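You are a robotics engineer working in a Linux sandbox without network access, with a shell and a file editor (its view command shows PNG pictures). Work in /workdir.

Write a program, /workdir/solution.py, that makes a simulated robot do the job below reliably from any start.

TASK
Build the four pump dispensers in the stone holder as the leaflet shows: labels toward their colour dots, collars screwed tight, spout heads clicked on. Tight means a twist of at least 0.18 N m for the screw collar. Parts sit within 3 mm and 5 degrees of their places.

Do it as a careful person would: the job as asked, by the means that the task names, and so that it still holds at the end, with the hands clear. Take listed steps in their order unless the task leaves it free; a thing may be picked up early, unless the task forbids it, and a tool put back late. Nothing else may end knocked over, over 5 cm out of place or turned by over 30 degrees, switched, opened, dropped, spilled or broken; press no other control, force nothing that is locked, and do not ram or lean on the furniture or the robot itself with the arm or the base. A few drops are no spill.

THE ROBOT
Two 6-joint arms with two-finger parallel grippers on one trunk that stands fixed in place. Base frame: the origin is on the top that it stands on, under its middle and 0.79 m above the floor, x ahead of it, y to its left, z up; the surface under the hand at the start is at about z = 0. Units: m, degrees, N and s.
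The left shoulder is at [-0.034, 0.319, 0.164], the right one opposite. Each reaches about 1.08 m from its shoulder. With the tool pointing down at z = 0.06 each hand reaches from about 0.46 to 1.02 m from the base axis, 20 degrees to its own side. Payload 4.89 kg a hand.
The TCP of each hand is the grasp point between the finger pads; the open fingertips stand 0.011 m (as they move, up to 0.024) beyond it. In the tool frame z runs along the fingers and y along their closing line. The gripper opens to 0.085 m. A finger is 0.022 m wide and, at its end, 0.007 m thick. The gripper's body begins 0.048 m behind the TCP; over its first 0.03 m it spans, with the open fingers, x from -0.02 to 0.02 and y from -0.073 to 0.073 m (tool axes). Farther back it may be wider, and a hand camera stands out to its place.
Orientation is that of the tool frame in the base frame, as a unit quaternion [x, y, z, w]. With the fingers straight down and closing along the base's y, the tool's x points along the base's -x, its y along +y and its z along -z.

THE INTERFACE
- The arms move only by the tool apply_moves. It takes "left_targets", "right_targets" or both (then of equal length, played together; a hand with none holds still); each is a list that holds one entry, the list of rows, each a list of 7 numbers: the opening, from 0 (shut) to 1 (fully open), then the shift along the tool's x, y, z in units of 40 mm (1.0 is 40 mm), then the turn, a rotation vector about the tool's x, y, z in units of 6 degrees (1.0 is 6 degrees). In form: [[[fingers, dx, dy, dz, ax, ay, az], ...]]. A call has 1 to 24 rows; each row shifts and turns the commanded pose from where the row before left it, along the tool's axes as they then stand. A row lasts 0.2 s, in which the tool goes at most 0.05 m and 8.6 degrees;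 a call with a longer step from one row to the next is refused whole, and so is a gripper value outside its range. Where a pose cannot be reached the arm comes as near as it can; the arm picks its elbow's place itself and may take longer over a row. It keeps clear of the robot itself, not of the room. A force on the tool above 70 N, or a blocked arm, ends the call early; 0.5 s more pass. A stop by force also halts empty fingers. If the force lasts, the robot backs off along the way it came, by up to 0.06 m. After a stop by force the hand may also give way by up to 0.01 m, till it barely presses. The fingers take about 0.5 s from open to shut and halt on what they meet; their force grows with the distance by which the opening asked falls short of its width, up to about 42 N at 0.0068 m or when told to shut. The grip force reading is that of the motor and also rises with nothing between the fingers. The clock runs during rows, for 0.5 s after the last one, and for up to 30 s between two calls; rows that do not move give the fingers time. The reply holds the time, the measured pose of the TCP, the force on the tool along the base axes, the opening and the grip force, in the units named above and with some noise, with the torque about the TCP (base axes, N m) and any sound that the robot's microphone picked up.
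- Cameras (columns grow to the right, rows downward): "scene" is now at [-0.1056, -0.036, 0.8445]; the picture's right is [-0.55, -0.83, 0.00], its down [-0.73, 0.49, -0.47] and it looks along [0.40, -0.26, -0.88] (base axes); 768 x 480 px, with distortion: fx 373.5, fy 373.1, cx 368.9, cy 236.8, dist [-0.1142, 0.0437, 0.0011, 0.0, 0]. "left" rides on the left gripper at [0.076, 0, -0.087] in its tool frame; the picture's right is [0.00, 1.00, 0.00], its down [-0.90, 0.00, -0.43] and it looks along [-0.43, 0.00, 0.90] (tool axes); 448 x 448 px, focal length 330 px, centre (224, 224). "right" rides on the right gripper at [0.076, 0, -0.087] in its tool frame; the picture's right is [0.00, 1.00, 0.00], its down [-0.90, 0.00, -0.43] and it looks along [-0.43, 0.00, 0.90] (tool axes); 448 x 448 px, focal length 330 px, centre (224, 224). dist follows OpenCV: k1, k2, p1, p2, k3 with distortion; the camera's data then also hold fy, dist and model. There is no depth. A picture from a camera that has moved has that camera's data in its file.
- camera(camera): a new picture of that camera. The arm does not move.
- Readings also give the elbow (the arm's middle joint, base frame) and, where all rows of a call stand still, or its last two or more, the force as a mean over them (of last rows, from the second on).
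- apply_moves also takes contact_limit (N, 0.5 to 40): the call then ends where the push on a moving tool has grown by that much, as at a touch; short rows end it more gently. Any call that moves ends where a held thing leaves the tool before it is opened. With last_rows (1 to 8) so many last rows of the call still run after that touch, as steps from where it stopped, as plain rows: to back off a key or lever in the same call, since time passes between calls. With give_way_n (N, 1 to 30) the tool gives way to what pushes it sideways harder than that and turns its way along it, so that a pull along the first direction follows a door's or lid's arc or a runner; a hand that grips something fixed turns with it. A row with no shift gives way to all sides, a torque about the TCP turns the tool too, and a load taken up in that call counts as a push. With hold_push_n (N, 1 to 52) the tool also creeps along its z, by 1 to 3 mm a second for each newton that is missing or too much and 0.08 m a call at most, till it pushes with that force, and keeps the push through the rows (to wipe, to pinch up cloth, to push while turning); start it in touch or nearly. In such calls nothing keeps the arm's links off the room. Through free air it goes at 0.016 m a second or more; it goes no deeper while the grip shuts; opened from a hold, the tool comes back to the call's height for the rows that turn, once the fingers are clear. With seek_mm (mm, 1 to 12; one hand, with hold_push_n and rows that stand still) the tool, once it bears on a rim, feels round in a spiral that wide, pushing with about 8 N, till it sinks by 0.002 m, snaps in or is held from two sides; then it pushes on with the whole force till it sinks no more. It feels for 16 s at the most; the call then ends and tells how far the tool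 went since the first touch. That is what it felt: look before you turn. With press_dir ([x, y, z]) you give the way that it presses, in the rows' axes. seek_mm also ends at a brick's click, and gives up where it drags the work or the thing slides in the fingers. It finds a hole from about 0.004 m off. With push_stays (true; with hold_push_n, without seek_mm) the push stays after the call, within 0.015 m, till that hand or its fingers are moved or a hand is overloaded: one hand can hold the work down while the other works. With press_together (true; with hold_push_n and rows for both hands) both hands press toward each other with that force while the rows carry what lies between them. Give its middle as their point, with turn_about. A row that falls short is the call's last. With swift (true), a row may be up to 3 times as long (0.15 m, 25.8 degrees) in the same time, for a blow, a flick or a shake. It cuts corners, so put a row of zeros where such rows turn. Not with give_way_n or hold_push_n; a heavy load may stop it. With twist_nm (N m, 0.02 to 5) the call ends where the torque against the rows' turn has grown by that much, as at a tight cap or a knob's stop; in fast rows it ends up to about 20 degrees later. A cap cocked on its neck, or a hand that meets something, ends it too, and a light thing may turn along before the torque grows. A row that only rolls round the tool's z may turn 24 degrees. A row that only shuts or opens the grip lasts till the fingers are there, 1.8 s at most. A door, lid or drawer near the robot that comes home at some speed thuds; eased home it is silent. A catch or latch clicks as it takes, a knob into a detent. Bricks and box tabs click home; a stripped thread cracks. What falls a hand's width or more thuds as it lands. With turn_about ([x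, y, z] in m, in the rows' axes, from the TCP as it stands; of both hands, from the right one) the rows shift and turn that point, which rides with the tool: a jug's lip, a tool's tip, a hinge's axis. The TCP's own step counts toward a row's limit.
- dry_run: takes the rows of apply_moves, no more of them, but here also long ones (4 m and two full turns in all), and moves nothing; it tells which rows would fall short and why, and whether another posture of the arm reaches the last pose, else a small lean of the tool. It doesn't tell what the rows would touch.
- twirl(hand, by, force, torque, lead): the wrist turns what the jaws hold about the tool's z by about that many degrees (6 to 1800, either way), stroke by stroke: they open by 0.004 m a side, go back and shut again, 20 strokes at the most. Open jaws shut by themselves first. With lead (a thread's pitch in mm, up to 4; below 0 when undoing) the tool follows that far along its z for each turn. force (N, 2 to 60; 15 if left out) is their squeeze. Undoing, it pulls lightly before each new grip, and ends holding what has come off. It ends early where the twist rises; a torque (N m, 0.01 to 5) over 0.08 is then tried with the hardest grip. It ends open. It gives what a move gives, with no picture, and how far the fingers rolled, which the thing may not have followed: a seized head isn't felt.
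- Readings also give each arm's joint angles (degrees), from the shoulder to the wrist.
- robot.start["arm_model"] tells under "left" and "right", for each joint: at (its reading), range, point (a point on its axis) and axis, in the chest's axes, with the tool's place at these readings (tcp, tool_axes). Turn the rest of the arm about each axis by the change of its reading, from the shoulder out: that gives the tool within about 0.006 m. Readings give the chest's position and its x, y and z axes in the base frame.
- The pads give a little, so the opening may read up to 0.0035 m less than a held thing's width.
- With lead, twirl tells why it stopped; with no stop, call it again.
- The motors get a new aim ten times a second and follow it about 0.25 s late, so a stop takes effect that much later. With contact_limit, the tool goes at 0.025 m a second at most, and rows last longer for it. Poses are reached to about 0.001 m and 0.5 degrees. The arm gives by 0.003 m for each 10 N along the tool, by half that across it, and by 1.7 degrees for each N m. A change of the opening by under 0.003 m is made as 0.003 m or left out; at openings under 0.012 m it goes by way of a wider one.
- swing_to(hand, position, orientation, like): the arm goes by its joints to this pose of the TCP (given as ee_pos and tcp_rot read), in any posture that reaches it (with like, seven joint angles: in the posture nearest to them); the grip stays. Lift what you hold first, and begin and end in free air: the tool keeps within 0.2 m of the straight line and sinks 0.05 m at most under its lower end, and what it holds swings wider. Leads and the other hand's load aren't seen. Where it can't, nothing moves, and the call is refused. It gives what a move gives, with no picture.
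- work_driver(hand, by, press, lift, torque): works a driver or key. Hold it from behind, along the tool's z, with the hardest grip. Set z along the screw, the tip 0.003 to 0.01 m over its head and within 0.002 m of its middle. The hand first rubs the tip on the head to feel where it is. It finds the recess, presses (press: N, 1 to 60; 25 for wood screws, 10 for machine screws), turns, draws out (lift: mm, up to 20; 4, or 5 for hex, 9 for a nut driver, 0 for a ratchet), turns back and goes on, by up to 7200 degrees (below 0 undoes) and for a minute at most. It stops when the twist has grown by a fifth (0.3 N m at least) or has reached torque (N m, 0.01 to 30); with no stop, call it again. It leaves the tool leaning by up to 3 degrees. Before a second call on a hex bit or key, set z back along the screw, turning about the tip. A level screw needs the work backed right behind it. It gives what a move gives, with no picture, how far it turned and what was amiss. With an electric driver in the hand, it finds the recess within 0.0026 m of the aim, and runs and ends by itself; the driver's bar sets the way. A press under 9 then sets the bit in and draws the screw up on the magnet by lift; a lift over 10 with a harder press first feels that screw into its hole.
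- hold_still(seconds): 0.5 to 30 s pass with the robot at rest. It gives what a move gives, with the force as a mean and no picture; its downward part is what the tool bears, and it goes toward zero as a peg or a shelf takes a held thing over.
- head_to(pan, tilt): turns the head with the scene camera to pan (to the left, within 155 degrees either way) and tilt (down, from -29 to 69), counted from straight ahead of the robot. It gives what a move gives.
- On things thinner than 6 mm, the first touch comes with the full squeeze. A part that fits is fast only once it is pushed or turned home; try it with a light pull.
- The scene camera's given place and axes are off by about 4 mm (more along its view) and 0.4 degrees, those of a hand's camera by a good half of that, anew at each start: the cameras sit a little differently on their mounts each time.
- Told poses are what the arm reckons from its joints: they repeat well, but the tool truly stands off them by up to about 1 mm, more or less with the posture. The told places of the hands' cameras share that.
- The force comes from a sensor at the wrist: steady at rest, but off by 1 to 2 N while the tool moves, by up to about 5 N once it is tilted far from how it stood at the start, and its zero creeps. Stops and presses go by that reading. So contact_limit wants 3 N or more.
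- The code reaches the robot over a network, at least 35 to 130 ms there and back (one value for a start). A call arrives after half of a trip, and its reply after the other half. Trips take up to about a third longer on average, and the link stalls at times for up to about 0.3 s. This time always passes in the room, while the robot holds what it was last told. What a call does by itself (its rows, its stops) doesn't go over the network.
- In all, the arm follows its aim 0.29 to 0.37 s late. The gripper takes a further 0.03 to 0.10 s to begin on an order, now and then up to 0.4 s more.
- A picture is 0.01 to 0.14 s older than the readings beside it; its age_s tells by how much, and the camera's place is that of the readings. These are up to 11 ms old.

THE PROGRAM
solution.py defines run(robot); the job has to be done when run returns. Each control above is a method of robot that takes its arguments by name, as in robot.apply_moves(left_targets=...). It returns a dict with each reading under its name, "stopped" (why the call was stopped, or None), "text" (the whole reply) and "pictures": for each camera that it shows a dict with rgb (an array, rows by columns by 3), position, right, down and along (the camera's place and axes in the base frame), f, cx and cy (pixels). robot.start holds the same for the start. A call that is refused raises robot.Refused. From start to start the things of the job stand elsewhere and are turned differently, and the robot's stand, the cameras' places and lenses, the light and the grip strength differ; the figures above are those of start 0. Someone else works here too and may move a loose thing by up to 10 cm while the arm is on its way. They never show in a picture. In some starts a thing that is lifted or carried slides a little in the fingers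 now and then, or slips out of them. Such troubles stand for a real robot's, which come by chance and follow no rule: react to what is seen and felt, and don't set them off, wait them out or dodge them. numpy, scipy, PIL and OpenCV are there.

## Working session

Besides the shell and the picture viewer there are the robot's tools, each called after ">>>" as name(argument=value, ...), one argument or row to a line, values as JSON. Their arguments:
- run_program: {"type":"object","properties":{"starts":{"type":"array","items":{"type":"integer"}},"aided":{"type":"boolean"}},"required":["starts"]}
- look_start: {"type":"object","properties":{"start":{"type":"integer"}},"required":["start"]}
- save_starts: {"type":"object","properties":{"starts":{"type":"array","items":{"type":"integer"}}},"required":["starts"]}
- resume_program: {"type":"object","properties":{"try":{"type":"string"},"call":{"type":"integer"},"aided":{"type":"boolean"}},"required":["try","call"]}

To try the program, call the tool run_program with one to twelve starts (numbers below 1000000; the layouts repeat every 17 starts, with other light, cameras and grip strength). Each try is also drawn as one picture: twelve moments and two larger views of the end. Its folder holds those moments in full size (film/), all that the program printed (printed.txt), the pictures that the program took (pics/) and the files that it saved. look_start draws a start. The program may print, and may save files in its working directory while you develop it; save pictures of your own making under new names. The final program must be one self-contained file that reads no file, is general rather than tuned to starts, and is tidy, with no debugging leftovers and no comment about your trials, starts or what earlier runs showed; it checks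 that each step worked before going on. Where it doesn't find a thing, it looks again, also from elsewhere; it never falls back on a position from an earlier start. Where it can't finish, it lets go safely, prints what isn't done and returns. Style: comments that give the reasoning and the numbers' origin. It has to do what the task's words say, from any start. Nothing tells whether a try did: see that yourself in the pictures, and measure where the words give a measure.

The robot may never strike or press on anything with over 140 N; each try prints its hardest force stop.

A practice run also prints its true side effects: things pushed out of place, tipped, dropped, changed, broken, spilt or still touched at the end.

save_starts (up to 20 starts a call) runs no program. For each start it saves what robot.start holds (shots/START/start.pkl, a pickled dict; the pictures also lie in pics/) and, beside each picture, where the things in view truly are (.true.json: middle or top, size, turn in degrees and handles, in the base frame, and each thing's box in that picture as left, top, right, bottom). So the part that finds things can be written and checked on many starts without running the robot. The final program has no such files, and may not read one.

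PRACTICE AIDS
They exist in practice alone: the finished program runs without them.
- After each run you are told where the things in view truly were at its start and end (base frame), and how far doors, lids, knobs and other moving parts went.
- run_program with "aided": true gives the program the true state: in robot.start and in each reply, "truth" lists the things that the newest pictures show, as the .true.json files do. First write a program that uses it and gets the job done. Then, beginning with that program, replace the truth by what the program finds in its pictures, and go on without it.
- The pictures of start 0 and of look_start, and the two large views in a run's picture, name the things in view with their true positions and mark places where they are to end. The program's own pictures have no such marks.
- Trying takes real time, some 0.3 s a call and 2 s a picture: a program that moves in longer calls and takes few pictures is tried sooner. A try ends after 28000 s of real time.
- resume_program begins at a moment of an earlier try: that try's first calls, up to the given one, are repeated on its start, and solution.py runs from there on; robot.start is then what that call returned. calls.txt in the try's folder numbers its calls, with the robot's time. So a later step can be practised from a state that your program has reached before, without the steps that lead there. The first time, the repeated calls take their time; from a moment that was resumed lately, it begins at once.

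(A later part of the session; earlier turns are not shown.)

```bash
cd /workdir; tail -n +241 src/e_job.py
```

```text
                raise Trouble(f"the {arm.hand} arm finds no clear way")
            arm.follow(path, opening)
            if np.linalg.norm(arm.p - forward(arm.hand, goal)[0][7]) < 0.015 and abs(arm.q - goal).max() < 6:
                return
        raise Trouble(f"the {arm.hand} arm did not arrive")

    def park(self, hand):
        if abs(self.arms[hand].q - PARKED[hand]).max() > 6:
            self.travel(self.arms[hand], PARKED[hand])

    def use(self, hand):
        """Parks the other arm and returns this one."""
        self.park(OTHER[hand])
        self.hand = hand
        return self.arms[hand]

    def unfold(self, arm):
        """An arm may start bent over backwards, elbow down. Rows can't bring it out of that."""
        if abs(inverse(arm.hand, arm.p, arm.axes) - arm.q)[:5].max() < 5:
            return
        base, roll = np.clip(arm.q[[0, 5]], -160, 160)
        for shoulder, elbow in ((-24, 80), (-30, 95), (-15, 70), (-24, 54)):
            try:
                return arm.swing(np.array([base, shoulder, elbow, shoulder + elbow, 90, roll]))
            except self.robot.Refused:
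                continue
        raise Trouble(f"the {arm.hand} arm can't be brought into its working posture")

    def look_at(self, target, distance, heading=None, pitch=10, aside=0, hands=OTHER):
        """A picture of the target by the hand that best gets a free sight of it, or None. The camera
        stands off the target by pitch degrees, toward heading or so far aside of it, as nearly as it can."""
        target = np.array(target, float)
        headings, pitches = grid(np.arange(0.0, 360, 15), pitch + np.array([-10.0, 0, 10, 20]))
        axes = pointing(headings, 14 - pitches)   # 14 degrees off the tool's z is clear of the fingers
        eyes = target + distance * apply(turn("z", headings) @ turn("y", pitches), UP)
        screens = [b for t in self.things() if t.depth(target) < -0.003 for b in t.blocks()] + [post(SHOULDER, 0.07, 0.23)]
        sight = target + np.linspace(0.02 / distance, 1, 40)[:, None, None] * (eyes - target)
        wish = 4 * abs(pitches - pitch) + 500 * (distances(sight, screens).min(0) < 0.008)
        if heading is not None:
            wish += 4 * abs(abs(wrap(headings - heading)) - aside)
        options = []
        for hand in hands:
            q = inverse(hand, eyes - axes @ CAMERA_PLACE, axes)
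            free = self.room.leeway(hand, q, hand_balls(Arm.FULL), self.blocks(), PARKED[OTHER[hand]]) > 0.003
            cost = wish + abs(q - self.arms[hand].q) @ [1, 1, 1, 0.5, 0.5, 0.2] + 100 * (hand != self.hand)
            options += [(cost[i], hand, q[i]) for i in np.flatnonzero(free)]
        options.sort(key=lambda option: option[0])
        for _, hand, q in options[:1] + options[6:7] + [o for o in options if o[1] != options[0][1]][:1]:
            try:
                self.travel(self.use(hand), q, Arm.FULL)
            except Trouble:
                continue
            return self.cameras[hand].take()
        return None

    def look_again(self, target, distance, pitch, aside):
        """A picture of the target from another side than the last one, as a list."""
        return self.look_around([(target, distance, heading_of(self.arms[self.hand].axes), pitch, aside)])

    def look_around(self, views):
        return [picture for picture in (self.look_at(*view) for view in views) if picture]

    def sweep(self, again):
        """Pictures of the whole bench; when again, from other places."""
        random = self.room.random
        if not again:
            return self.look_around([((0.28, y, 0), 0.42, 180, 15, 0, ["left"]) for y in np.linspace(0.17, -0.53, 5)])
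        return self.look_around([((random.uniform(0.2, 0.36), y, 0), 0.33, random.uniform(0, 360), 10, 0, hands)
                                 for hands, ys in ((["left"], np.linspace(0.2, -0.45, 5)), (["right"], [-0.5, -0.63])) for y in ys])

    def lacking(self, kind):
        """How many parts of this kind are neither fitted nor found."""
        return sum(kind not in parts for parts in self.built) - sum(t.kind == kind for t in self.loose)

    def survey(self):
        """Finds the holder, the rack and the parts; big things first, as they hide the small ones."""
        for again in (False, True, True):
            pictures = self.sweep(again)
            if self.dots is None:
                self.holder = next(iter(search(rest_poses("holder"), pictures, [], lattice(*LAID_OUT, 0.006), 0.006, 1)), None)
            for kind in filter(self.lacking, STEPS):
                self.loose += search(rest_poses(kind), pictures, self.things(), lattice(*LAID_OUT, 0.003), 0.003, self.lacking(kind))
                if kind == "pump":
                    self.find_rack()
            for bottle in (t for t in self.loose if not t.faced):
                read_bottle(bottle, pictures, self.things(bottle))
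            if self.dots is None and self.holder:
                self.inspect_holder()
            if self.dots is not None and not any(map(self.lacking, STEPS)):
                break
        if self.dots is None:
            raise Trouble("the holder is not to be found")
        across = [t.p[1] for t in self.things() if t.kind in ("bottle", "pump", "holder")]
        self.strip = min(across), max(across) + 0.02

    def find_rack(self):
        """The rack is a bar, 0.25 m long, in which the pumps hang in a row."""
        pumps = np.array([t.p for t in self.loose if t.kind == "pump"])
        if len(pumps) > 1:
            along = np.linalg.svd(pumps - pumps.mean(0))[2][0]
            self.rack = Thing("rack", pumps.mean(0) * [1, 1, 0], bearing(along))
            self.rack.shape = [(block(AXIS, 0.227 - np.ptp(pumps @ along) / 2, 0.015, 0.048, 0, 0, 0), "")]

    def inspect_holder(self):
        """Measures the holder from near by, and reads its dots."""
        pictures = self.look_around([(self.holder.at(x, 0, HOLDER_TOP), 0.24) for x in (-0.05, 0.05)])
        seen = pictures and measure(self.holder, pictures, self.things(self.holder))
        if seen:
            self.dots, self.holder = read_dots(seen, pictures, self.things(self.holder)), seen

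    def check_holder(self):
        """Looks whether the holder is still where it was; if not, all that it holds went with it."""
        old, others = self.holder, self.loose + [self.rack] * (self.rack is not None)
        for heading in (180, 90):
            pictures = self.look_around([(old.p, 0.36, heading)])
            if not pictures or measure(old, pictures, self.things(old)):
                return
            for new in search(rest_poses("holder"), pictures, others, lattice(old.p[:2] - 0.12, old.p[:2] + 0.12, 0.006), 0.006, 1):
                self.holder = new.turned(turn("z", 180 * (abs(wrap(new.yaw - old.yaw)) > 90)))
                for parts in self.built:
                    for kind, part in parts.items():
                        parts[kind] = part.seen_from(old.p, old.axes).carried_by(self.holder.p, self.holder.axes)
                return

    def find(self, kind, place=None):
        """Looks for a lacking part: around the place where it was lost, from two sides, and then
        everywhere. Tells whether it was found."""
        decoys = []
        if place is not None:
            place = np.append(place[:2], 0)
            first = self.look_around([(place, 0.33)])
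            if self.follow_up(kind, first, decoys, False):
                return True
            if self.follow_up(kind, first + self.look_again(place, 0.42, 20, 150), decoys, True):
                return True
        return self.follow_up(kind, self.sweep(True), decoys, True)

    def follow_up(self, kind, pictures, decoys, perched):
        """Takes a close look at whatever may be the part in these pictures: on the bench, then in
        its place, and with perched, on top of something. Notes where it was fooled."""
        others = self.things()
        bare = [picture.without(others) for picture in pictures]
        step = 0.005 if kind == "bottle" else 0.003

        def leads_on(poses, places, step):
            avoid = self.room.fixed[len(BACKDROP):] + sum(self.room.bases.values(), []) + [post(d, 0.015, 1) for d in decoys]
            for guess in search(poses, bare, others, places[distances(places, avoid) > 0], step, 3):
                if self.examine(guess):
                    return True
                decoys.append(guess.middle)
            return False

        if leads_on(rest_poses(kind, fallen=True), lattice(*ROLLED, step), step) or self.fell_home(kind, pictures):
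            return True
        if not perched:
            return False
        places = lattice((*LAID_OUT[0], 0.015), (*LAID_OUT[1], 0.14), step + 0.001)
        perches = [b for t in others if t.kind in ("holder", "rack") or t.pocket is not None for b in t.blocks()]
        return leads_on(any_poses(kind), places[distances(places, perches) < 0.012 + HEIGHT[kind] / 4], step + 0.001)

    def examine(self, guess):
        """Looks at what may be a part from two sides; if it is one, notes how it truly rests."""
        kind, others, middle = guess.kind, self.things(), guess.middle
        pictures = self.look_around([(middle, 0.22, None, 20)]) + self.look_again(middle, 0.22, 20, 110)
        if len(pictures) < 2 or np.linalg.norm(pictures[0].p - pictures[1].p) < 0.035:
            return False
        part = identify(guess, [picture.without(others) for picture in pictures], others)
        if not part or min(picture.share_of(part, others)[0] or 1 for picture in pictures) < SURE[kind]:
            return False
        part.p[2] -= min(part.floor, 0)
        standing = part.upright and measure(rest_poses(kind)[0].moved(part.p, turn("z", part.yaw)), pictures, others)
        self.loose.append(standing if standing and standing.score > part.score - 0.12 else part)
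        return True

    def fell_home(self, kind, pictures):
        """Whether a pump or a collar that slipped out over its bottle went into place by itself."""
        for pocket in self.open_pockets(kind) if kind in ROUND else []:
            part = self.home(kind, pocket)
            part.p += np.append(self.built[pocket]["bottle"].p[:2] - part.p[:2], UNSCREWED * (kind == "collar"))
            if any(measure(part, [picture], self.things()) for picture in pictures):
                for picture in self.look_around([(part.middle + 0.03 * UP, 0.2, self.holder.yaw - 90, 20)]):
                    seen = measure(part, [picture], self.things())
                    if seen and seen.score > 0.6 and has_tones(seen, picture, np.zeros(3)):
                        self.built[pocket][kind] = seen
                        return True
        return False

    def face(self, bottle):
        """Looks at a bottle from corner to corner till its label is found."""
        pictures = []
        for corner in (45, 225, 135, 315):
            pictures += self.look_around([(bottle.middle, 0.26, bottle.yaw + corner, 35)])
            seen = pictures and measure(bottle, pictures, self.things(bottle))
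            if not seen:
                break
            bottle.p, bottle.axes = seen.p, seen.axes
            read_bottle(bottle, pictures, self.things(bottle))
            if bottle.faced:
                return
        self.loose.remove(bottle)
        raise Missing(bottle, "a bottle's label is not to be seen")

    def free_spots(self):
        """Places in the strip where a picture shows the bench or a tray's floor plain and bare;
        those farthest from everything first."""
        middle = 0.6 * self.strip[1] + 0.4 * self.strip[0]
        picture = self.look_at((0.28, middle, 0), 0.40, 180)
        if picture is None:
            return []
        x, y = grid(np.arange(0.16, 0.42, 0.015), np.arange(*self.strip, 0.015))
        spots = np.column_stack([x, y, np.full(len(x), TRAY / 2)])
        at = picture.pixels(spots[:, None] + np.column_stack(grid(*[np.linspace(-0.03, 0.03, 21)] * 2, [0])))
        edgy = np.where(picture.free[at], picture.edge_maps(1).max(0)[at] > 0.5, 1).mean(1)
        room = distances(spots, self.blocks())
        chosen = []
        for i in np.argsort(edgy - np.minimum(room, 0.1)):
            if edgy[i] < 0.05 and room[i] > 0.045 and all(np.linalg.norm(spots[i] - s) > 0.035 for s in chosen):
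                chosen.append(spots[i])
        return chosen
```

```bash
cd /workdir; head -240 src/f_steps.py
```

```text
# ---------------------------------------------------------------------------------------------
# The work itself.
# ---------------------------------------------------------------------------------------------
# For each part: how far over its place it first meets what it goes onto (m), the push (N) at which
# it has arrived, and how far over its place it may then be. A collar stops on the thread 8.5 mm
# up, or at 14 mm on the pump's flange, from where it drops when let go. A head stops 8.5 mm up
# before it clicks; at 12.5 mm it has missed the stem.
FITTING = {"bottle": (0.022, 8, 0.004), "pump": (0.070, 5, 0.003), "collar": (0.044, 4, 0.0155), "head": (0.0125, 4, 0.0105)}
PITCH = 3      # of the thread, mm
TWIST = 0.3    # N m: well over the 0.18 asked, as the wrist reads it to about 0.05
TRIES = 14     # for the four parts of one kind


class Job(Scout):
    def __init__(self, robot):
        super().__init__(robot)
        self.origin = None   # where the part in hand was taken from

    # ----- taking and setting down -----
    def pick(self, plan):
        arm, thing = self.use(plan.hand), plan.thing
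        self.travel(arm, hover(arm.hand, thing, *holding(plan.load, thing)), Arm.FULL)
        pictures = []
        for gap in (0.018, 0.004):   # from the fingertips down to its top
            pictures.append(self.cameras[arm.hand].take())
            seen = measure(thing, pictures, self.things(thing))
            if seen:
                thing.p, thing.axes = seen.p, seen.axes
            elif len(pictures) > 1:   # from higher up, something may have hidden it
                self.loose.remove(thing)
                raise Missing(thing, f"a {thing.kind} is not where it was")
            p, axes = grip_pose(thing, heading_of(holding(plan.load, thing)[1]), plan.lean)
            pinch = p[2] + pinch_depth(thing.kind) * axes[2, 2]
            depth = thing.heights.max() - (pinch - pad_reach(axes, -UP))
            arm.approach(p + (depth + gap) * UP, axes, GRIP[thing.kind][1])
        if arm.feel(p, axes, 5):   # a finger is on a tray's rim: a higher grip will do if the pads get 4.5 mm
            arm.line(arm.p + 0.0015 * UP, axes)
            if thing.heights.max() - (pinch + arm.p[2] - p[2] + 0.006 / axes[2, 2]) < 0.0045:
                thing.barred += (heading_of(axes),)
                raise Trouble(f"the fingers met something beside a {thing.kind}")
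        self.loose.remove(thing)
        self.origin = thing
        self.close_on(arm, thing)
        arm.line(arm.p + hover_rise(thing) * UP, axes, step=0.02)

    def close_on(self, arm, thing):
        width, opening, _ = GRIP[thing.kind]
        load = gripped(thing, arm.p, arm.axes)
        if abs(arm.grip(0) - (HEIGHT[thing.kind] if by_ends(load) else width)) > 0.003:
            arm.grip(opening)
            raise Missing(thing, f"the fingers did not close on a {thing.kind}")
        arm.load = load
        arm.load.shape, arm.load.barred = SHAPES[thing.kind], ()
        arm.load = in_hand(arm.load, self.cameras[arm.hand].take(), False) or arm.load

    def let_go(self, arm, gap=0.010):
        """Opens the fingers by that much, and gives the part as it stays behind."""
        thing, arm.load = arm.load.carried_by(arm.p, arm.axes), None
        arm.grip(GRIP[thing.kind][0] + gap)
        return thing

    def touch_down(self, arm, goal):
        """Carries the load to a place on the bench and lowers it till it stands; it may hang lower
        in the fingers than it was taken."""
        p, axes = holding(arm.load, goal)
        self.travel(arm, hover(arm.hand, goal, p, axes))
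        arm.line(np.append(p[:2], arm.p[2]), axes)
        if not arm.feel(np.append(p[:2], arm.p[2] - arm.load.carried_by(arm.p, axes).floor - 0.012), axes, 4):
            raise Trouble(f"a {goal.kind} finds nothing to stand on")

    def set_down(self, arm, goal, turning=False):
        """Puts the load on the bench; with turning, on its foot if this grip allows it."""
        self.touch_down(arm, goal)
        while turning and can_tip(arm.load, arm.axes):
            self.quarter_turn(arm)
        thing = self.let_go(arm)
        arm.line(arm.p + hover_rise(thing) * UP)
        if not thing.fallen:
            self.loose.append(thing)
        elif not self.examine(thing):
            raise Missing(thing, f"a {thing.kind} did not stay where it was put")

    def quarter_turn(self, arm):
        """Tips the load over onto its next face: the hand takes it leaning one way and puts it down
        leaning the other, each at a heading where there is room for that."""
        thing, heading = arm.load.carried_by(arm.p, arm.axes), heading_of(arm.axes)
        ahead = turn("z", heading)[:, 0]
        if not thing.lying:   # upside down: a head goes onto its back, with the spout in the air
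            face = thing.axes[:, 1] if thing.kind == "head" else ahead
        else:
            face = thing.axes[:, 2] * (1 if thing.kind == "head" and abs(thing.axes[2, 1]) < 0.7 else -1)
        way = 1 if face @ ahead > 0 else -1
        first, second = TURNING_LEANS[::way]
        if not np.isfinite(self.lean_costs(arm.hand, thing, [first], np.array([heading]))[0]):
            self.regrip(arm, 0, way)
            self.swing_load(arm, 0, first)
        self.regrip(arm, first, way)
        self.swing_load(arm, second, 0)

    def regrip(self, arm, lean, way):
        """Takes a new grip on a load that is to be tipped forward (way 1) or back (-1). While the
        hand swings, the part lies between the loosened fingers, so that it can't roll off."""
        thing, heading = self.let_go(arm, 0.004), heading_of(arm.axes)
        axes, tipped = pointing(heading, lean), thing.turned(pointing(heading, -90 * way) @ pointing(heading).T)
        # The pads stay 3 mm inside the face that is down now and the one that will be.
        pinch = thing.middle
        for direction, pose in ((-UP, thing), (way * turn("z", heading)[:, 0], tipped)):
            pinch = pinch - direction * max(0.003 + pad_reach(axes, direction) - (pose.middle[2] - pose.floor), 0)
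        if thing.kind == "head" and thing.axes[2, 1] < -0.7 and arm.axes[:, 2] @ thing.axes[:, 2] > 0.3:
            # On its back it rolls till its spout leans out of the gap, where a swinging finger's
            # edge would topple it. So the pads first slide over the whole spout.
            arm.line(arm.p + 0.014 * thing.axes[:, 2])
        arm.line(pinch - pinch_depth(thing.kind) * axes[:, 2], axes)
        self.close_on(arm, thing)

    def swing_load(self, arm, lean, later):
        """Lifts the load and puts it back on its spot with this lean of the tool, at a heading that
        also leaves room for a later one."""
        thing = arm.load.carried_by(arm.p, arm.axes)
        costs = self.lean_costs(arm.hand, thing, (lean, later)) + 0.02 * abs(wrap(HEADINGS - heading_of(arm.axes)))
        if not np.isfinite(costs).any():
            raise Trouble(f"there is no room to turn a {thing.kind} over")
        goal = thing.turned(pointing(HEADINGS[costs.argmin()], lean) @ arm.axes.T)
        goal.p[2] += thing.floor - goal.floor
        self.origin = thing
        arm.line(arm.p + hover_rise(thing) * UP, step=0.02)
        self.touch_down(arm, goal)

    # ----- fitting -----
    def peek(self, arm, p, axes, seat, rank):
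        """A picture from near this pose, with the load moved out of the line of sight to the seat;
        with rank, from the next best place."""
        camera, back = self.cameras[arm.hand], np.cross(axes[:, 1], UP)
        points = p + np.outer([0.035, 0.05, 0.02, 0, -0.03, -0.05], back)
        q = inverse(arm.hand, points, axes)
        free = self.room.leeway(arm.hand, q, tool_balls(arm.width, arm.load), self.blocks(), self.arms[OTHER[arm.hand]].q) > 0
        free[3] = True   # the plan has seen to that one
        views = [camera.view(point, axes) for point in points]
        shown = [len(view.edges(seat, self.things(seat) + view.hand)[0]) + 1 for view in views]
        order = np.argsort(-(shown * np.linspace(1, 0.7, len(points)) * free))
        self.travel(arm, q[order[rank % free.sum()]])
        return camera.take()

    def remeasure(self, thing, picture):
        """Notes where the picture shows the holder or a fitted part; tells whether it does."""
        seen = measure(thing, [picture], self.things(thing))
        if seen:
            thing.p, thing.axes = seen.p, seen.axes
        return seen is not None

    def line_up(self, arm, goal, rank):
        """Measures the load and its seat in one picture, so that the arm's and the camera's errors
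        cancel. Gives the goal as it truly lies."""
        parts = self.built[goal.pocket]
        seat = parts.get("pump") or parts.get("bottle") or self.holder
        p, axes = holding(arm.load, goal)
        picture = self.peek(arm, p + hover_rise(goal) * UP, axes, seat, rank)
        arm.load = in_hand(arm.load, picture, True) or arm.load
        picture.hand[1] = arm.load.carried_by(picture.hand[0].p, picture.hand[0].axes)
        if not self.remeasure(seat, picture):
            raise Trouble(f"the place for a {goal.kind} is not to be seen")
        home = self.home(goal.kind, goal.pocket)
        if parts:
            home.p[:2] = seat.p[:2]
        return home.moved(home.p, goal.axes if goal.kind in ROUND else home.axes)

    def place(self, arm, goal, rank):
        entry, force, most = FITTING[goal.kind]
        goal = self.line_up(arm, goal, rank)
        p, axes = holding(arm.load, goal)
        arm.line(p + hover_rise(goal) * UP, axes)
        arm.approach(p + (entry + 0.005) * UP, axes)
        if goal.kind == "head":   # its spout has to point right before it clicks: a last look
            arm.load = in_hand(arm.load, self.cameras[arm.hand].take(), True) or arm.load
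            p, axes = holding(arm.load, goal)
            arm.approach(p + (entry + 0.003) * UP, axes)
        touched = arm.feel(p - 0.007 * UP, axes, force)
        caught = lambda: most < arm.p[2] - p[2] < entry + 0.003 and goal.kind != "pump"   # a tube would bend
        if caught():   # on a chamfer, which has shifted the hand: push on from where it is now
            touched = arm.feel(np.append(arm.p[:2], p[2] - 0.009), axes, 2 * force)
        if caught():   # on a rim
            arm.seek(10)
        if not touched or arm.p[2] - p[2] > most:
            raise Trouble(f"a {goal.kind} does not go in")
        if goal.kind == "head":
            self.click_on(arm, goal)
        self.let_go(arm)
        goal.p[2] += UNSCREWED * (goal.kind == "collar")
        self.built[goal.pocket][goal.kind] = goal
        arm.line(p + hover_rise(goal) * UP, axes)
        if not self.sight(goal):
            del self.built[goal.pocket][goal.kind]
            raise Missing(goal, f"a {goal.kind} did not stay in its place")

    def click_on(self, arm, goal):
        """Pushes a head down its stem till it snaps. The arm gives by 3 mm for each 10 N."""
        for force in (17, 25, 30):
            if "snap" not in arm.reply["text"]:
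                p, axes = holding(arm.load, goal)
                arm.feel(np.append(arm.p[:2], p[2] - 0.0005 * force), axes, force)
            if "snap" in arm.reply["text"]:
                return
            arm.load = in_hand(arm.load, self.cameras[arm.hand].take(), True) or arm.load   # the pads may slide instead
            if arm.load.carried_by(arm.p, arm.axes).p[2] < goal.p[2] + 0.002:
                return
        raise Trouble("a head does not click on")

    def sight(self, part):
        """Whether a fitted part is to be seen in its place, from where the hand is or from the sides."""
        pictures = (self.look_at(part.middle + 0.03 * UP, 0.22, self.holder.yaw + side, 20) for side in (90, -90))
        return self.remeasure(part, self.cameras[self.hand].take()) or any(p and self.remeasure(part, p) for p in pictures)

    def screwing_plan(self, collar):
        """The hand and heading that leave the wrist free to roll by 90 degrees either way."""
        (p, axes), plans = grip_pose(collar, HEADINGS, 0 * HEADINGS), []
        for hand, arm in self.arms.items():
            costs, q = self.column_costs(hand, collar, p, axes, GRIP["collar"][1]), hover(hand, collar, p, axes)
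            for i in np.flatnonzero(np.isfinite(costs)):
                free = next((n for n in range(9) if not np.isfinite(costs[i - n - 1] + costs[(i + n + 1) % len(costs)])), 9)
                stroke = min(10 * free, JOINT_MAX[5] - abs(q[i, 5]))
                cost = 2 * (90 - stroke) + 0.05 * abs(q[i] - arm.q).sum() + 20 * (hand != self.hand)
                plans.append(Plan(cost, hand, collar, HEADINGS[i], 0.0, collar))
        return self.best(plans)

    def tighten(self, pocket):
        collar = self.built[pocket]["collar"]
        plan = self.screwing_plan(collar)
        if plan is None:
            raise Trouble("no hand gets at a collar to screw it")
        arm, home, pump = self.use(plan.hand), self.home("collar", pocket), self.built[pocket]["pump"]
        self.travel(arm, hover(arm.hand, collar, *holding(plan.load, collar)), GRIP["collar"][1])
        if not self.remeasure(pump, self.cameras[arm.hand].take()):
            self.check_holder()
            raise Trouble("a bottle is not to be seen where it was")
        collar.p[:2] = pump.p[:2]
        p, axes = grip_pose(collar, plan.heading, 0.0)
        arm.approach(p, axes)
        # The fingers follow the thread down: three turns, and one to spare so that the twist ends it.
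```

```bash
cd /workdir; tail -n +241 src/f_steps.py
```

```text
        lowest, resists = p[2] - (collar.p[2] - home.p[2]) - PITCH / 1000, False
        for _ in range(3):   # a twirl gives up after about a minute
            if not resists and arm.p[2] > lowest + 0.0003:
                arm.twirl(by=360 * 1000 * (arm.p[2] - lowest) / PITCH, force=15, torque=TWIST, lead=PITCH)
                resists = "rose to the torque" in arm.reply["text"]
        collar.p[2] = self.gauge(arm, collar, axes)
        self.tight[pocket] = resists and collar.p[2] < home.p[2] + 0.0025
        if resists and not self.tight[pocket]:   # cocked on its thread: off with it, for a new start
            arm.grip(GRIP["collar"][1])
            arm.approach(*grip_pose(collar, plan.heading, 0.0))
            arm.twirl(by=-360 * 1000 * max(home.p[2] + UNSCREWED - collar.p[2], 0.001) / PITCH, force=30, lead=-PITCH)
            arm.grip(GRIP["collar"][1])
            collar.p[2] = home.p[2] + UNSCREWED
        arm.line(np.append(arm.p[:2], p[2] + hover_rise(collar)))
        if not self.tight[pocket]:
            raise Trouble("a collar is not screwed home yet")

    def gauge(self, arm, collar, axes):
        """The height of a collar's foot, from a touch on its top to both sides of the pump's boss."""
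        opening = 0.021
        p = collar.p + (HEIGHT["collar"] + fingertip(opening)) * UP
        arm.line(p + 0.008 * UP, axes)
        arm.grip(opening)
        if not arm.feel(p - (UNSCREWED + 0.006) * UP, axes, 4):
            raise Trouble("a collar is not to be felt on its bottle")
        height = collar.p[2] + arm.p[2] - p[2]
        arm.line(arm.p + 0.005 * UP, axes)
        return height

    def straighten(self, head):
        """Turns a head that is clicked on till its spout points to the front."""
        plan = self.choose([(head, [self.home("head", head.pocket)])])
        if plan is None:
            raise Trouble("no hand gets at a head to turn it")
        arm = self.use(plan.hand)
        self.travel(arm, hover(arm.hand, head, *holding(plan.load, head)), GRIP["head"][1])
        self.remeasure(head, self.cameras[arm.hand].take())
        if head not in self.skewed():
            return
        p, axes = holding(plan.load, head)
        off = wrap(head.yaw - self.holder.yaw)
        arm.approach(p, axes)
        arm.grip(0)
        # The bottle turns along through its 3 degrees of play; going that far beyond and back centres it again.
        for swing in turn("z", [-off - 3 * np.sign(off), -off]):
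            arm.line(head.p + swing @ (p - head.p), swing @ axes)
        arm.grip(GRIP["head"][1])
        head.axes = self.holder.axes
        arm.line(arm.p + hover_rise(head) * UP)
        self.sight(head)

    # ----- the order of things -----
    def direct_plan(self, parts):
        """A plan that takes one of these parts, all of a kind, straight home; or None."""
        parts = [part for part in parts if not needs_turning(part)]
        if not parts:
            return None
        kind, pockets = parts[0].kind, self.open_pockets(parts[0].kind)
        choices = [(parts, k) for k in pockets]
        if kind == "bottle":   # each to the dot of its colour
            unlike = np.linalg.norm(self.dots[pockets, None] - [part.colour for part in parts], axis=-1)
            choices = [([parts[i]], pockets[k]) for k, i in zip(*linear_sum_assignment(unlike))]
        plans = (self.choose([(part, self.goals(kind, k)) for part in parts]) for parts, k in choices)
        return next(filter(None, plans), None)

    def on_spots(self, thing):
        """For each free spot, the part as it may be put down there, turned in several ways."""
        for spot in self.free_spots()[:12]:
            there = thing.turned(shift=spot - np.append(thing.middle[:2], thing.floor))
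            there.barred = ()
            yield [there.turned(turn("z", yaw)) for yaw in range(0, 360, 15)]

    def turning_plan(self, thing):
        """A plan that takes a fallen part to a free spot with room to stand it up; five headings
        to choose from are plenty."""
        options = [(5 if poses[0].upright else min(self.turning_room(hand, poses[0]), 5), hand, poses)
                   for poses in self.on_spots(thing.levelled()) for hand in self.arms]
        options.sort(key=lambda option: -option[0])
        return next(filter(None, (self.choose([(thing, poses)], [hand]) for room, hand, poses in options if room)), None)

    def spot_plan(self, thing):
        """A plan that takes a part to a free spot: to be stood up there, or to be taken on from
        there by either hand. An upright pump can't stand anywhere."""
        if (thing.kind == "pump" and thing.upright) or not self.choose([(thing, [thing])]):
            return None
        if needs_turning(thing):
            return self.turning_plan(thing)
        goals = self.goals(thing.kind, (self.open_pockets(thing.kind) or [1])[0])
        onward = lambda pose: self.choose([(pose, goals)])
        for poses in self.on_spots(thing):
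            self.loose.remove(thing)
            poses = poses * bool(onward(poses[0])) if thing.upright else list(filter(onward, poses[::3]))
            self.loose.append(thing)
            plan = poses and self.choose([(thing, poses)])
            if plan:
                return plan
        return None

    def cut_off(self, goal):
        """The parts for later steps that no hand could fetch once this goal stands: the right
        arm's shoulder housing sweeps 0.2 m around its base, lower than a bottle's top."""
        if np.linalg.norm((goal.p - SHOULDER)[:2]) > 0.23:
            return []
        self.built[goal.pocket][goal.kind] = goal
        parts = [t for t in self.loose if t.kind in STEPS[STEPS.index(goal.kind) + 1:] and not self.choose([(t, [t])])]
        del self.built[goal.pocket][goal.kind]
        return parts

    def next_plan(self, kind):
        """Fallen parts come first, as they may lie in the way or roll on."""
        parts = [t for t in self.loose if t.kind == kind]
        for group in ([t for t in parts if t.fallen], [t for t in parts if not t.fallen]):
            plan = self.direct_plan(group)
            if plan:
                early = (self.spot_plan(part) or self.direct_plan([part]) for part in self.cut_off(plan.goal))
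                return next(filter(None, early), plan)
            plan = next(filter(None, map(self.spot_plan, group)), None)
            if plan:
                return plan
        raise Trouble(f"no hand gets at a {kind}")

    def fit_one(self, kind):
        """Brings one part home, or at least nearer to it."""
        if not any(t.kind == kind for t in self.loose):
            if self.lacking(kind) and self.find(kind):
                return
            raise Trouble(f"a {kind} is not to be found")
        for bottle in [t for t in self.loose if not t.fallen and not t.faced]:
            self.face(bottle)
        plan = self.next_plan(kind)
        self.pick(plan)
        arm = self.arms[plan.hand]
        if plan.goal.pocket is None:
            return self.set_down(arm, plan.goal, needs_turning(plan.thing))
        for rank in range(4):
            try:
                return self.place(arm, plan.goal, rank)
            except Trouble as trouble:
                if arm.load is None or rank == 3:
                    raise
                print(f"Once more: {trouble}.")
                self.withdraw(arm)

    def withdraw(self, arm):
        """Straight up, out of whatever the hand is among."""
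        rises = np.arange(0, 0.2, 0.01)
        leeway = self.room.leeway(arm.hand, inverse(arm.hand, arm.p + np.outer(rises, UP), arm.axes),
                                  tool_balls(arm.width, arm.load), self.blocks(), self.arms[OTHER[arm.hand]].q)
        arm.line(arm.p + rises[np.minimum(leeway, 0).argmax()] * UP, step=0.02)

    def recover(self, trouble):
        """Gets the hand clear and empty, and looks for what has gone missing. That may go wrong in its turn."""
        lost = None
        for _ in range(3):
            print(f"Trouble: {trouble}.")
            arm, lost = self.arms[self.hand], getattr(trouble, "thing", lost)
            try:
                if arm.opening == 0 and not arm.load:
                    arm.grip(min(arm.width + 0.010, Arm.FULL))
                self.withdraw(arm)
                if arm.load:
                    self.set_down(arm, self.origin)
                    self.check_holder()
                if lost and self.lacking(lost.kind):
                    self.find(lost.kind, lost.middle)
                return
            except (Trouble, self.robot.Refused) as further:
                trouble = further
        raise Trouble(f"the hand does not get clear: {trouble}")

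    def keep_at(self, step, todo):
        """Runs the step on what is still to do, till nothing is or the tries are used up."""
        failures = 0   # in a row
        for _ in range(TRIES):
            if not todo() or failures == 5:
                break
            try:
                step()
                failures = 0
            except (Trouble, self.robot.Refused) as trouble:
                failures += 1
                self.recover(trouble)

    def untight(self):
        return [k for k, parts in enumerate(self.built) if "collar" in parts and not self.tight[k]]

    def skewed(self):
        """The heads that point over 3 degrees off; 5 are allowed, and the pictures tell it to about 1."""
        return [parts["head"] for parts in self.built if "head" in parts and abs(wrap(parts["head"].yaw - self.holder.yaw)) > 3]

    def build(self):
        self.park("left")
        self.unfold(self.arms["right"])
        self.survey()
        for kind in STEPS * 2:   # once more for a fallen part that others had hemmed in
            self.keep_at(lambda: self.fit_one(kind), lambda: self.open_pockets(kind))
            self.keep_at(lambda: self.tighten(self.untight()[0]), self.untight)
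        self.keep_at(lambda: self.straighten(self.skewed()[0]), self.skewed)

    def finish(self):
        """Lets go of anything still held, parks the hands and says what is not done."""
        for arm in self.arms.values():
            try:
                if arm.load:
                    arm.feel(np.append(arm.p[:2], 0), arm.axes, 4)
                    self.let_go(arm)
                self.withdraw(arm)
                self.park(arm.hand)
            except (Trouble, self.robot.Refused) as trouble:
                print(f"The {arm.hand} arm stays where it is: {trouble}.")
        undone = [f"no {kind} in place {k + 1}" for k, parts in enumerate(self.built) for kind in STEPS if kind not in parts]
        undone += [f"the collar in place {k + 1} is not tight" for k in self.untight()]
        undone += [f"the head in place {head.pocket + 1} is askew" for head in self.skewed()]
        print(f"Not done: {'; '.join(undone)}." if undone else "All four dispensers are built.")


def run(robot):
    job = Job(robot)
    try:
        job.build()
    except (Trouble, robot.Refused) as trouble:
        print(f"Giving up: {trouble}.")
    job.finish()
```

```bash
cd /workdir; cat tmp/t_probe.py; cat dev/x_probe.py; cat dev/sim.py; cat dev/x_drill.py; cat dev/x_drop.py; cat dev/x_fast.py; cat dev/trace.py
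```

```text
import sys,re; sys.path.insert(0,'/workdir/dev')
from pj import *
cam,out=pickle.load(open('runs/031_start1/probe.pkl','rb')); room=Room(np.array(cam)); balls=hand_balls(0.046)
rows=[]
for hand,way,text in out:
    m=re.search(r'\(row (\d+): ([^;)]*)',text); n=int(m[1])-1 if m else len(way)
    c,r=robot_balls(hand,way,balls); link=np.append(LINK_OF_BALL,np.full(len(balls),len(LINKS)))
    oc,orr=robot_balls(OTHER[hand],PARKED[OTHER[hand]],hand_balls(0.085))
    D={'mast':distances(c,room.fixed[5:])-r,'foot':distances(c,room.fixed[4:5])-r,'obase':distances(c,room.bases[OTHER[hand]])-r,
       'own':np.where(link>4,distances(c,room.bases[hand])-r,1),
       'other':(np.linalg.norm(c[:,:,None]-oc,axis=-1)-r[:,None]-orr).min(-1),
       'self':np.where(link>4,(np.linalg.norm(c[:,:,None]-c[:,None,link<3],axis=-1)-r[:,None]-r[link<3]).min(-1),1)}
    rows.append((hand,n,m and m[2],D,c,r,way))
    if m: print(hand,n,m[2][14:],' '.join('%s %.0f(%d)'%(k,d[n].min()*1e3,d[n].argmin()) for k,d in D.items() if d[n].min()<0.04),way[n].round(0),c[n,min(D.values(),key=lambda d:d[n].min())[n].argmin()].round(3))
for k in rows[0][3]:
    for hand in OTHER:
        a=np.array([D[k][:n].min() for h,n,_,D,*_ in rows if h==hand and n>0])*1e3; print(k,hand,'passed with',np.percentile(a,[0,2,10,30]).round(0))
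pickle.dump(rows,open('tmp/probe_rows.pkl','wb'))

import pickle as _pk
def _probe(j):
    j.park("left"); j.unfold(j.arms["right"]); j.park("right"); j.park("left")
    rng = np.random.default_rng(int(abs(j.robot.start['pictures']['scene']['position'][0]) * 1e6)); out = []; balls = hand_balls(0.046)
    for hand in ('left', 'right'):
        arm = j.arms[hand]; n = 40000
        p = rng.uniform([0.1, -0.68, 0.02], [0.45, 0.15, 0.2], (n, 3)); axes = pointing(rng.uniform(0, 360, n), rng.choice([0, 0, 0, 15, 25, 35, 45, -15, -25, 50, -40], n))
        q = inverse(hand, p, axes); lee = j.room.leeway(hand, q, balls, [], PARKED[OTHER[hand]], -1)
        ok = np.flatnonzero((lee > 0) & (lee < 0.015)); c, r = robot_balls(hand, q[ok], balls)
        back = (distances(c, BACKDROP) - r).min(-1); ok = ok[back > 0.02]; count = 0
        for i in ok:
            top = inverse(hand, p[i] + 0.12 * UP, axes[i])
            col = inverse(hand, p[i] + np.linspace(0.12, 0, 5)[:, None] * UP, axes[i])
            if j.room.leeway(hand, col, balls, [], PARKED[OTHER[hand]], -1).min() < 0 or j.room.leeway(hand, top, balls, [], PARKED[OTHER[hand]]) < 0: continue
            path = j.room.path(hand, arm.q, top, balls, [], PARKED[OTHER[hand]])
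            if path is None: continue
            k = 20 // (len(path) - 1); way = np.concatenate([np.linspace(a, b, k + 1)[1:] for a, b in zip(path, path[1:])] + [col[1:]])
            corners, ax = forward(hand, way)
            try: text = j.robot.dry_run(**{hand + '_targets': [arm.rows(corners[:, 7], ax, 0.046)]})['text']
            except j.robot.Refused as e: text = 'REFUSED ' + str(e)
            out.append((hand, way, text)); count += 1
            if count < 3 or 'short' in text and 'no row' not in text: print(hand, count, text[:300])
            if count == 350: break
    _pk.dump((j.robot.start['pictures']['scene']['position'], out), open('probe.pkl', 'wb'))
Job.build = _probe
import sys; sys.path.insert(0,'/workdir/dev')
from v import *
import v
class FakeRobot:
    start=pickle.load(open('/workdir/shots/12/start.pkl','rb'))
v.Camera=lambda arm: None
def layout(rng):
    dy=rng.choice([0.1,0.05,0,-0.05,-0.1]); T=[]
    while True:
        H=Thing('holder',[rng.uniform(0.245,0.34),rng.uniform(-0.31,-0.155)+dy,0],rng.choice([0,180,90,-90])+rng.normal(0,12))
        pts=np.array([H.at(x,y,0) for x in np.linspace(-.14,.14,9) for y in (-.043,.043)])
        if pts[:,1].min()>-0.40+dy and pts[:,1].max()<-0.06+dy and np.hypot(pts[:,0]-0.06,pts[:,1]+0.42).min()>0.12 and pts[:,0].max()<0.475: break
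    for x in (0.206,0.272,0.338,0.404): T.append(Thing('pump',[x,-0.493+dy,0.009]))
    rack=[block((0.305,-0.493+dy),0.125,0.016,0.049)]
    def free(p,r): return distances(np.array([[p[0],p[1],0.01]]),rack+H.blocks()+[b for t in T for b in t.blocks()])[0]>r and np.hypot(p[0]-0.06,p[1]+0.42)>0.125
    def put(kind,f,r,yaw):
        while True:
            p=f()
            if free(p,r): T.append(Thing(kind,p,yaw)); return
    for x,y in ((0.42,-0.021),(0.42,0.057),(0.343,-0.021),(0.343,0.057)):
        if rng.random()<0.75 and free((x,y+dy),0.04): T.append(Thing('bottle',[x,y+dy,0.006],-90))
        else: put('bottle',lambda:[rng.uniform(.24,.435),rng.uniform(-0.03,0.12)+dy,0.006],0.045,rng.uniform(0,360))
    for i in range(4):
        if rng.random()<0.6: put('collar',lambda:[rng.uniform(.18,.425),-0.435+dy+rng.uniform(-.015,.015),0.006],0.026,0)
        else: put('collar',lambda:[rng.uniform(.14,.435),rng.choice([rng.uniform(-0.59,-0.525),rng.uniform(-0.39,-0.37)],p=[.8,.2])+dy,0.0],0.026,0)
        put('head',lambda:[rng.uniform(.16,.32),rng.uniform(-0.3,0.12)+dy,0.0],0.04,rng.uniform(0,360))
    return H,T
def make(name):
    job=Job(FakeRobot)
    if name.isdigit(): job.holder,job.loose=layout(np.random.default_rng(int(name)))
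    else:
        T=[]
        for d in load(name):
            if d['tag']!='look_at': break
            T+=[t for t in truth(d) if not any(np.linalg.norm(t.p-o.p)<0.005 for o in T)]
        job.holder=[t for t in T if t.kind=='holder'][0]; job.loose=[t for t in T if t.kind!='holder']
    job.find_rack()
    for h in job.arms: job.arms[h].q=PARKED[h].copy()
    job.dots=np.eye(4)
    for t,c in zip([t for t in job.loose if t.kind=='bottle'],np.random.default_rng(1).permutation(4)): t.colour=job.dots[c]; t.faced=True
    across=[t.p[1] for t in job.things() if t.kind in ("bottle","pump","holder")]; job.strip=min(across),max(across)+0.02
    def spots():
        x,y=grid(np.arange(0.16,0.42,0.015),np.arange(*job.strip,0.015)); S=np.column_stack([x,y,0*x+0.003]); room=distances(S,job.blocks()); C=[]
        for i in np.argsort(-np.minimum(room,0.1)):
            if room[i]>0.045 and abs(S[i,1]-(0.6*job.strip[1]+0.4*job.strip[0]))<0.25 and all(np.linalg.norm(S[i]-s)>0.035 for s in C): C.append(S[i])
        return C
    job.free_spots=spots
    out=job.out=[]
    def go(plan):
        if plan.hand!=job.hand: job.arms[job.hand].q=PARKED[job.hand].copy()
        job.hand=plan.hand; job.arms[plan.hand].q=hover(plan.hand,plan.goal,*holding(plan.load,plan.goal))
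    def pick(plan):
        job.loose.remove(plan.thing); go(plan); out.append(plan.hand[0].upper()+('%.0f'%plan.lean if plan.lean else ''))
    def place(arm,goal,rank):
        goal.p[2]+=UNSCREWED*(goal.kind=='collar'); job.built[goal.pocket][goal.kind]=goal
    def set_down(arm,goal,turning=False):
        out[-1]+='(spot %s)'%goal.p[:2]
        job.loose.append(Thing(goal.kind,np.append(goal.middle[:2],0.003),goal.direction) if turning else goal)
    def tighten(k):
        plan=job.screwing_plan(job.built[k]['collar']); job.tight[k]=True; job.built[k]['collar'].p[2]-=UNSCREWED
        if plan: go(plan)
        out.append('s%s%.0f'%(plan.hand[0],plan.cost) if plan else 'FAIL-screw')
    job.pick,job.place,job.set_down,job.tighten=pick,place,set_down,tighten
    return job
def simulate(name):
    job=make(name); t0=time.time()
    near=min(np.hypot(*(job.home('bottle',k).p-SHOULDER)[:2]) for k in range(4))
    for kind in STEPS:
        for n in range(10):
            if not job.open_pockets(kind): break
            try: job.fit_one(kind)
            except Trouble as t:
                job.out.append('FAIL-%s%s'%(kind,[np.round(t.p[:2],2).tolist() for t in job.loose if t.kind==kind]))
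                job.loose=[t for t in job.loose if t.kind!=kind]
                for k in job.open_pockets(kind): job.built[k][kind]=job.home(kind,k)
        while job.untight(): job.tighten(job.untight()[0])
        job.out.append('|')
    print(name,'rack %.2f near %.3f'%(job.rack.p[1],near),' '.join(job.out),'%.0fs'%(time.time()-t0),flush=True)
if __name__=='__main__':
    for s in sys.argv[1:]: simulate(s)

_KINDS = ['head', 'collar', 'head', 'head', 'bottle', 'collar', 'head']
def _drill(j):
    j.park("left"); j.unfold(j.arms["right"]); j.survey()
    rng = np.random.default_rng(int(abs(j.robot.start['pictures']['scene']['position'][0]) * 1e6))
    for kind in _KINDS:
        def drop():
            for b in [t for t in j.loose if not t.fallen and not t.faced]: j.face(b)
            parts = [t for t in j.loose if t.kind == kind and not t.fallen]
            plan = next(filter(None, (j.choose([(parts[i], j.goals(kind, int(rng.integers(4))))]) for i in rng.permutation(len(parts)))), None)
            if plan is None: raise Trouble('drill: no plan')
            j.pick(plan); arm = j.arms[plan.hand]; state['dropped'] = True
            goal = hover(arm.hand, plan.goal, *holding(arm.load, plan.goal))
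            mid = arm.q + rng.uniform(0, 0.7) * (goal - arm.q)
            try: j.travel(arm, mid)
            except Trouble as t:
                if not arm.load: raise
            print('DROP', _tag(), _desc(arm.load.carried_by(arm.p, arm.axes)))
            arm.grip(GRIP[kind][0] + 0.02); arm.grip(0); arm.stopped()
        def step():
            if not state['dropped']: return drop()
            fallen = [t for t in j.loose if t.kind == kind and t.fallen]
            if not fallen:
                state['sweeps'] += 1
                if not j.find(kind): raise Trouble('drill: not found')
                return
            plan = j.spot_plan(fallen[0])
            if plan is None: state['sweeps'] += 1; raise Trouble('drill: no spot plan')
            j.pick(plan); j.set_down(j.arms[plan.hand], plan.goal, True)
        state = {'dropped': False, 'sweeps': 0}
        lack0 = j.lacking(kind); old = [t for t in j.loose if t.fallen]
        open_ = lambda: not state['dropped'] or j.lacking(kind) > lack0 or any(t.kind == kind and t.fallen and t not in old for t in j.loose)
        j.keep_at(step, lambda: open_() and state['sweeps'] < 1)
        print('DRILL', kind, 'FAILED' if open_() else 'ok', _tag(), 'cpu %.0f real %.0f' % (_time.process_time() - _S['c0'], _time.time() - _S['t0']))
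Job.build = _drill
def _show_truth(r, j, kind, place=None):
    print('    TRUE', [(np.rint(np.array(x['centre']) * 1e3).astype(int).tolist(), x['tilt']) for x in _S['truth'] if _NAMES.get(x['name']) == kind])
_wrap(Job, 'find', _show_truth)

_D = {'rows': None, 'rng': None, 'n': 0}
_DROP_P = {'bottle': 0.3, 'pump': 0.3, 'collar': 0.3, 'head': 0.3}
def _arm_drop(j, plan):
    if _D['rng'] is None: _D['rng'] = np.random.default_rng(int(abs(j.robot.start['pictures']['scene']['position'][0]) * 1e6))
    _D['rows'] = int(_D['rng'].integers(3, 28)) if _D['rng'].random() < _DROP_P[plan.thing.kind] else None
_wrap(Job, 'pick', before=_arm_drop)
_move0 = Arm.move
def _move(arm, rows):
    if arm.load and _D['rows'] is not None:
        if _D['rows'] < len(rows):
            r = [list(x) for x in rows[:_D['rows'] + 1]]; r[-1][0] = (GRIP[arm.load.kind][0] + 0.012) / Arm.FULL + 0.12 * (arm.load.kind == 'pump'); _D['rows'] = None
            arm.play(r); print('DROP', _tag(), _desc(arm.load.carried_by(arm.p, arm.axes))); arm.grip(0); arm.stopped()
        _D['rows'] -= len(rows)
    _move0(arm, rows)
Arm.move = _move
def _show_truth(r, j, kind, place=None):
    print('    TRUE', [(np.rint(np.array(x['centre']) * 1e3).astype(int).tolist(), x['tilt']) for x in _S['truth'] if _NAMES.get(x['name']) == kind])
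_wrap(Job, 'find', _show_truth)

def _no_tighten(self, pocket):
    self.tight[pocket] = True
Job.tighten = _no_tighten


# ===== development trace: not part of the final program =====
import pickle as _pickle, time as _time, inspect as _inspect
np.set_printoptions(precision=1, suppress=True, linewidth=220)
_LOG, _NAMES = [], {'stone holder': 'holder', 'square bottle': 'bottle', 'dip tube pump': 'pump', 'screw collar': 'collar', 'spout head': 'head'}
_S = {'job': None, 'truth': [], 't0': _time.time(), 'c0': _time.process_time()}
class _Robot:
    def __init__(s, robot): s.r = robot; s.start = robot.start; s.Refused = robot.Refused; s.calls = 0; s.time = 0
    def __getattr__(s, name):
        def call(**k):
            s.calls += 1
            d = getattr(s.r, name)(**k)
            s.time = d.get('time', s.time)
            if name == 'camera': _S['truth'] = d.get('truth', [])
            else:
                extra = [l[:110] for l in d['text'].split('\n') if l and not l.startswith(('left_', 'right_', 'chest', 'head pan', 'time')) and 'joints allow' not in l and 'stops so far' not in l and 'changed by as much' not in l]
                if d.get('stopped') and 'changed by as much' not in str(d['stopped']): extra.append(str(d['stopped'])[:150])
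                if extra: print('      #%d t%.0f %s %s' % (s.calls, s.time, name, extra))
            return d
        return call
def _tag(): return '#%d t%.0f' % (_S['job'].robot.calls, _S['job'].robot.time)
def _desc(t): return 'None' if t is None else '%s %s y%.0f%s' % (t.kind, t.p * 1e3, t.direction, '' if t.axes[2, 2] > 0.9995 else ' tilt%.0f' % np.degrees(np.arccos(np.clip(t.axes[2, 2], -1, 1))))
def _err(t):
    if t is None: return ''
    c = t.at(0, -0.010 * (t.kind == 'head'), HEIGHT[t.kind] / 2)
    T = [x for x in _S['truth'] if _NAMES.get(x['name']) == t.kind and np.linalg.norm(np.array(x['centre']) - c) < 0.03]
    if not T: return ' (no truth)' if _S['truth'] else ''
    x = min(T, key=lambda x: np.linalg.norm(np.array(x['centre']) - c))
    return ' ERR %s%s%s' % ((c - x['centre']) * 1e3, '' if t.kind in ROUND else ' %.0f' % wrap(t.yaw - x['yaw']), ' truetilt %d' % x['tilt'] if x['tilt'] else '')
def _state(t): return t and dict(kind=t.kind, p=t.p.copy(), axes=t.axes.copy(), pocket=t.pocket, shape=t.shape, fallen=t.fallen)
def _wrap(owner, name, after=None, before=None):
    f = owner[name] if isinstance(owner, dict) else getattr(owner, name)
    def g(*a, **k):
        if before: before(*a, **k)
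        t = _time.process_time(); r = f(*a, **k); _S['dt'] = _time.process_time() - t
        if after: after(r, *a, **k)
        return r
    if isinstance(owner, dict): owner[name] = g
    else: setattr(owner, name, g)
def _took(pic, cam):
    pic.n = len(_LOG); arm = cam.arm
    _LOG.append(dict(cam.data, truth=_S['truth'], hand=arm.hand, tcp=arm.p.copy(), axes=arm.axes.copy(), width=arm.width, q=arm.q.copy(), mount=(cam.place, cam.axes),
                     load=_state(arm.load), things=[_state(t) for t in _S['job'].things()], call=_S['job'].robot.calls, tag=_inspect.stack()[2].function))
_wrap(Camera, 'take', _took)
_G = globals()
_wrap(_G, 'measure', lambda r, t, P, O: print('    measure pic%s %s%s' % ([p.n for p in P], _desc(t) + ' -> NONE' if r is None else '%s moved %s %.0f sc %.2f' % (t.kind, (r.p - t.p) * 1e3, wrap(r.direction - t.direction), P[-1].share_of(r, O)[0]), _err(r or t))))
_wrap(_G, 'in_hand', lambda r, t, P, c: print('    in_hand pic%d %s%s' % (P.n, 'NONE' if r is None else 'moved %s turn %s sc %.2f' % (P.hand[0].axes @ (r.p - t.p) * 1e3, Rotation.from_matrix(r.axes @ t.axes.T).as_rotvec(degrees=True), r.score), _err((r or t).carried_by(P.hand[0].p, P.hand[0].axes)))))
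_wrap(_G, 'search', lambda r, poses, P, *a: print('  search %s pic%s %.0fs' % (poses[0].kind, [p.n for p in P], _S['dt']), ''.join('\n      %s sc %.2f' % (_desc(t), t.score) for t in r)))
_wrap(_G, 'read_bottle', lambda r, b, P, O: print('    read', _desc(b), b.faced, None if b.colour is None else (b.colour * 100).astype(int)))
_wrap(_G, 'read_dots', lambda r, h, P, O: print('    dots', _desc(h), _err(h), None if r is None else (r * 100).astype(int).tolist()))
_wrap(Job, 'examine', lambda r, j, g: print('  EXAMINE', _tag(), _desc(g), '->', r and _desc(j.loose[-1]) + ' fallen %s sc %.2f' % (j.loose[-1].fallen, j.loose[-1].score) + _err(j.loose[-1])))
_wrap(Job, 'fell_home', lambda r, j, k, P: r and print('  FELL HOME', _tag(), k))
_wrap(Job, 'pick', before=lambda j, p: print('PICK', _tag(), p.hand, _desc(p.thing), 'heading %.0f lean %.0f cost %.0f ->' % (p.heading, p.lean, p.cost), p.goal.pocket, _desc(p.goal), 'cpu %.0f real %.0f' % (_time.process_time() - _S['c0'], _time.time() - _S['t0'])))
_wrap(Job, 'straighten', before=lambda j, h: print('STRAIGHTEN', _tag(), _desc(h)))
_wrap(Arm, 'seek', lambda r, a, f: print('    seek', _tag(), a.p * 1e3))
_wrap(Job, 'tighten', before=lambda j, k: print('TIGHTEN', _tag(), k))
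_wrap(Job, 'screwing_plan', lambda p, j, c: print('    screw', p and (p.hand, p.heading, round(p.cost))))
_wrap(Job, 'gauge', lambda r, j, a, c, ax: print('    gauge rise %.1f' % ((r - j.home('collar', c.pocket).p[2]) * 1e3)))
_wrap(Job, 'free_spots', lambda r, j: print('    spots', [(s[:2] * 1e3).astype(int).tolist() for s in r]))
_wrap(Job, 'recover', before=lambda j, t: print('  TIDY', _tag(), j.arms[j.hand].p * 1e3))
_wrap(Job, 'quarter_turn', before=lambda j, a: print('  QUARTER', _tag()))
_wrap(Arm, 'feel', lambda r, a, p, axes, force, o=None: print('    feel %s %s off %s f %s w %.1f' % (_tag(), r, (a.p - p) * 1e3, a.force, a.width * 1e3)))
_run = run
def run(robot):
    init = Job.__init__
    def hook(j, r): _S['job'] = j; init(j, r); print('cameras', {h: (round(c.score, 2), (c.place - CAMERA_PLACE) * 1e3) for h, c in j.cameras.items()})
    Job.__init__ = hook
    try: _run(_Robot(robot))
    finally:
        _pickle.dump(_LOG, open('log.pkl', 'wb')); print('END', _tag(), 'cpu %.0f real %.0f' % (_time.process_time() - _S['c0'], _time.time() - _S['t0']))
```

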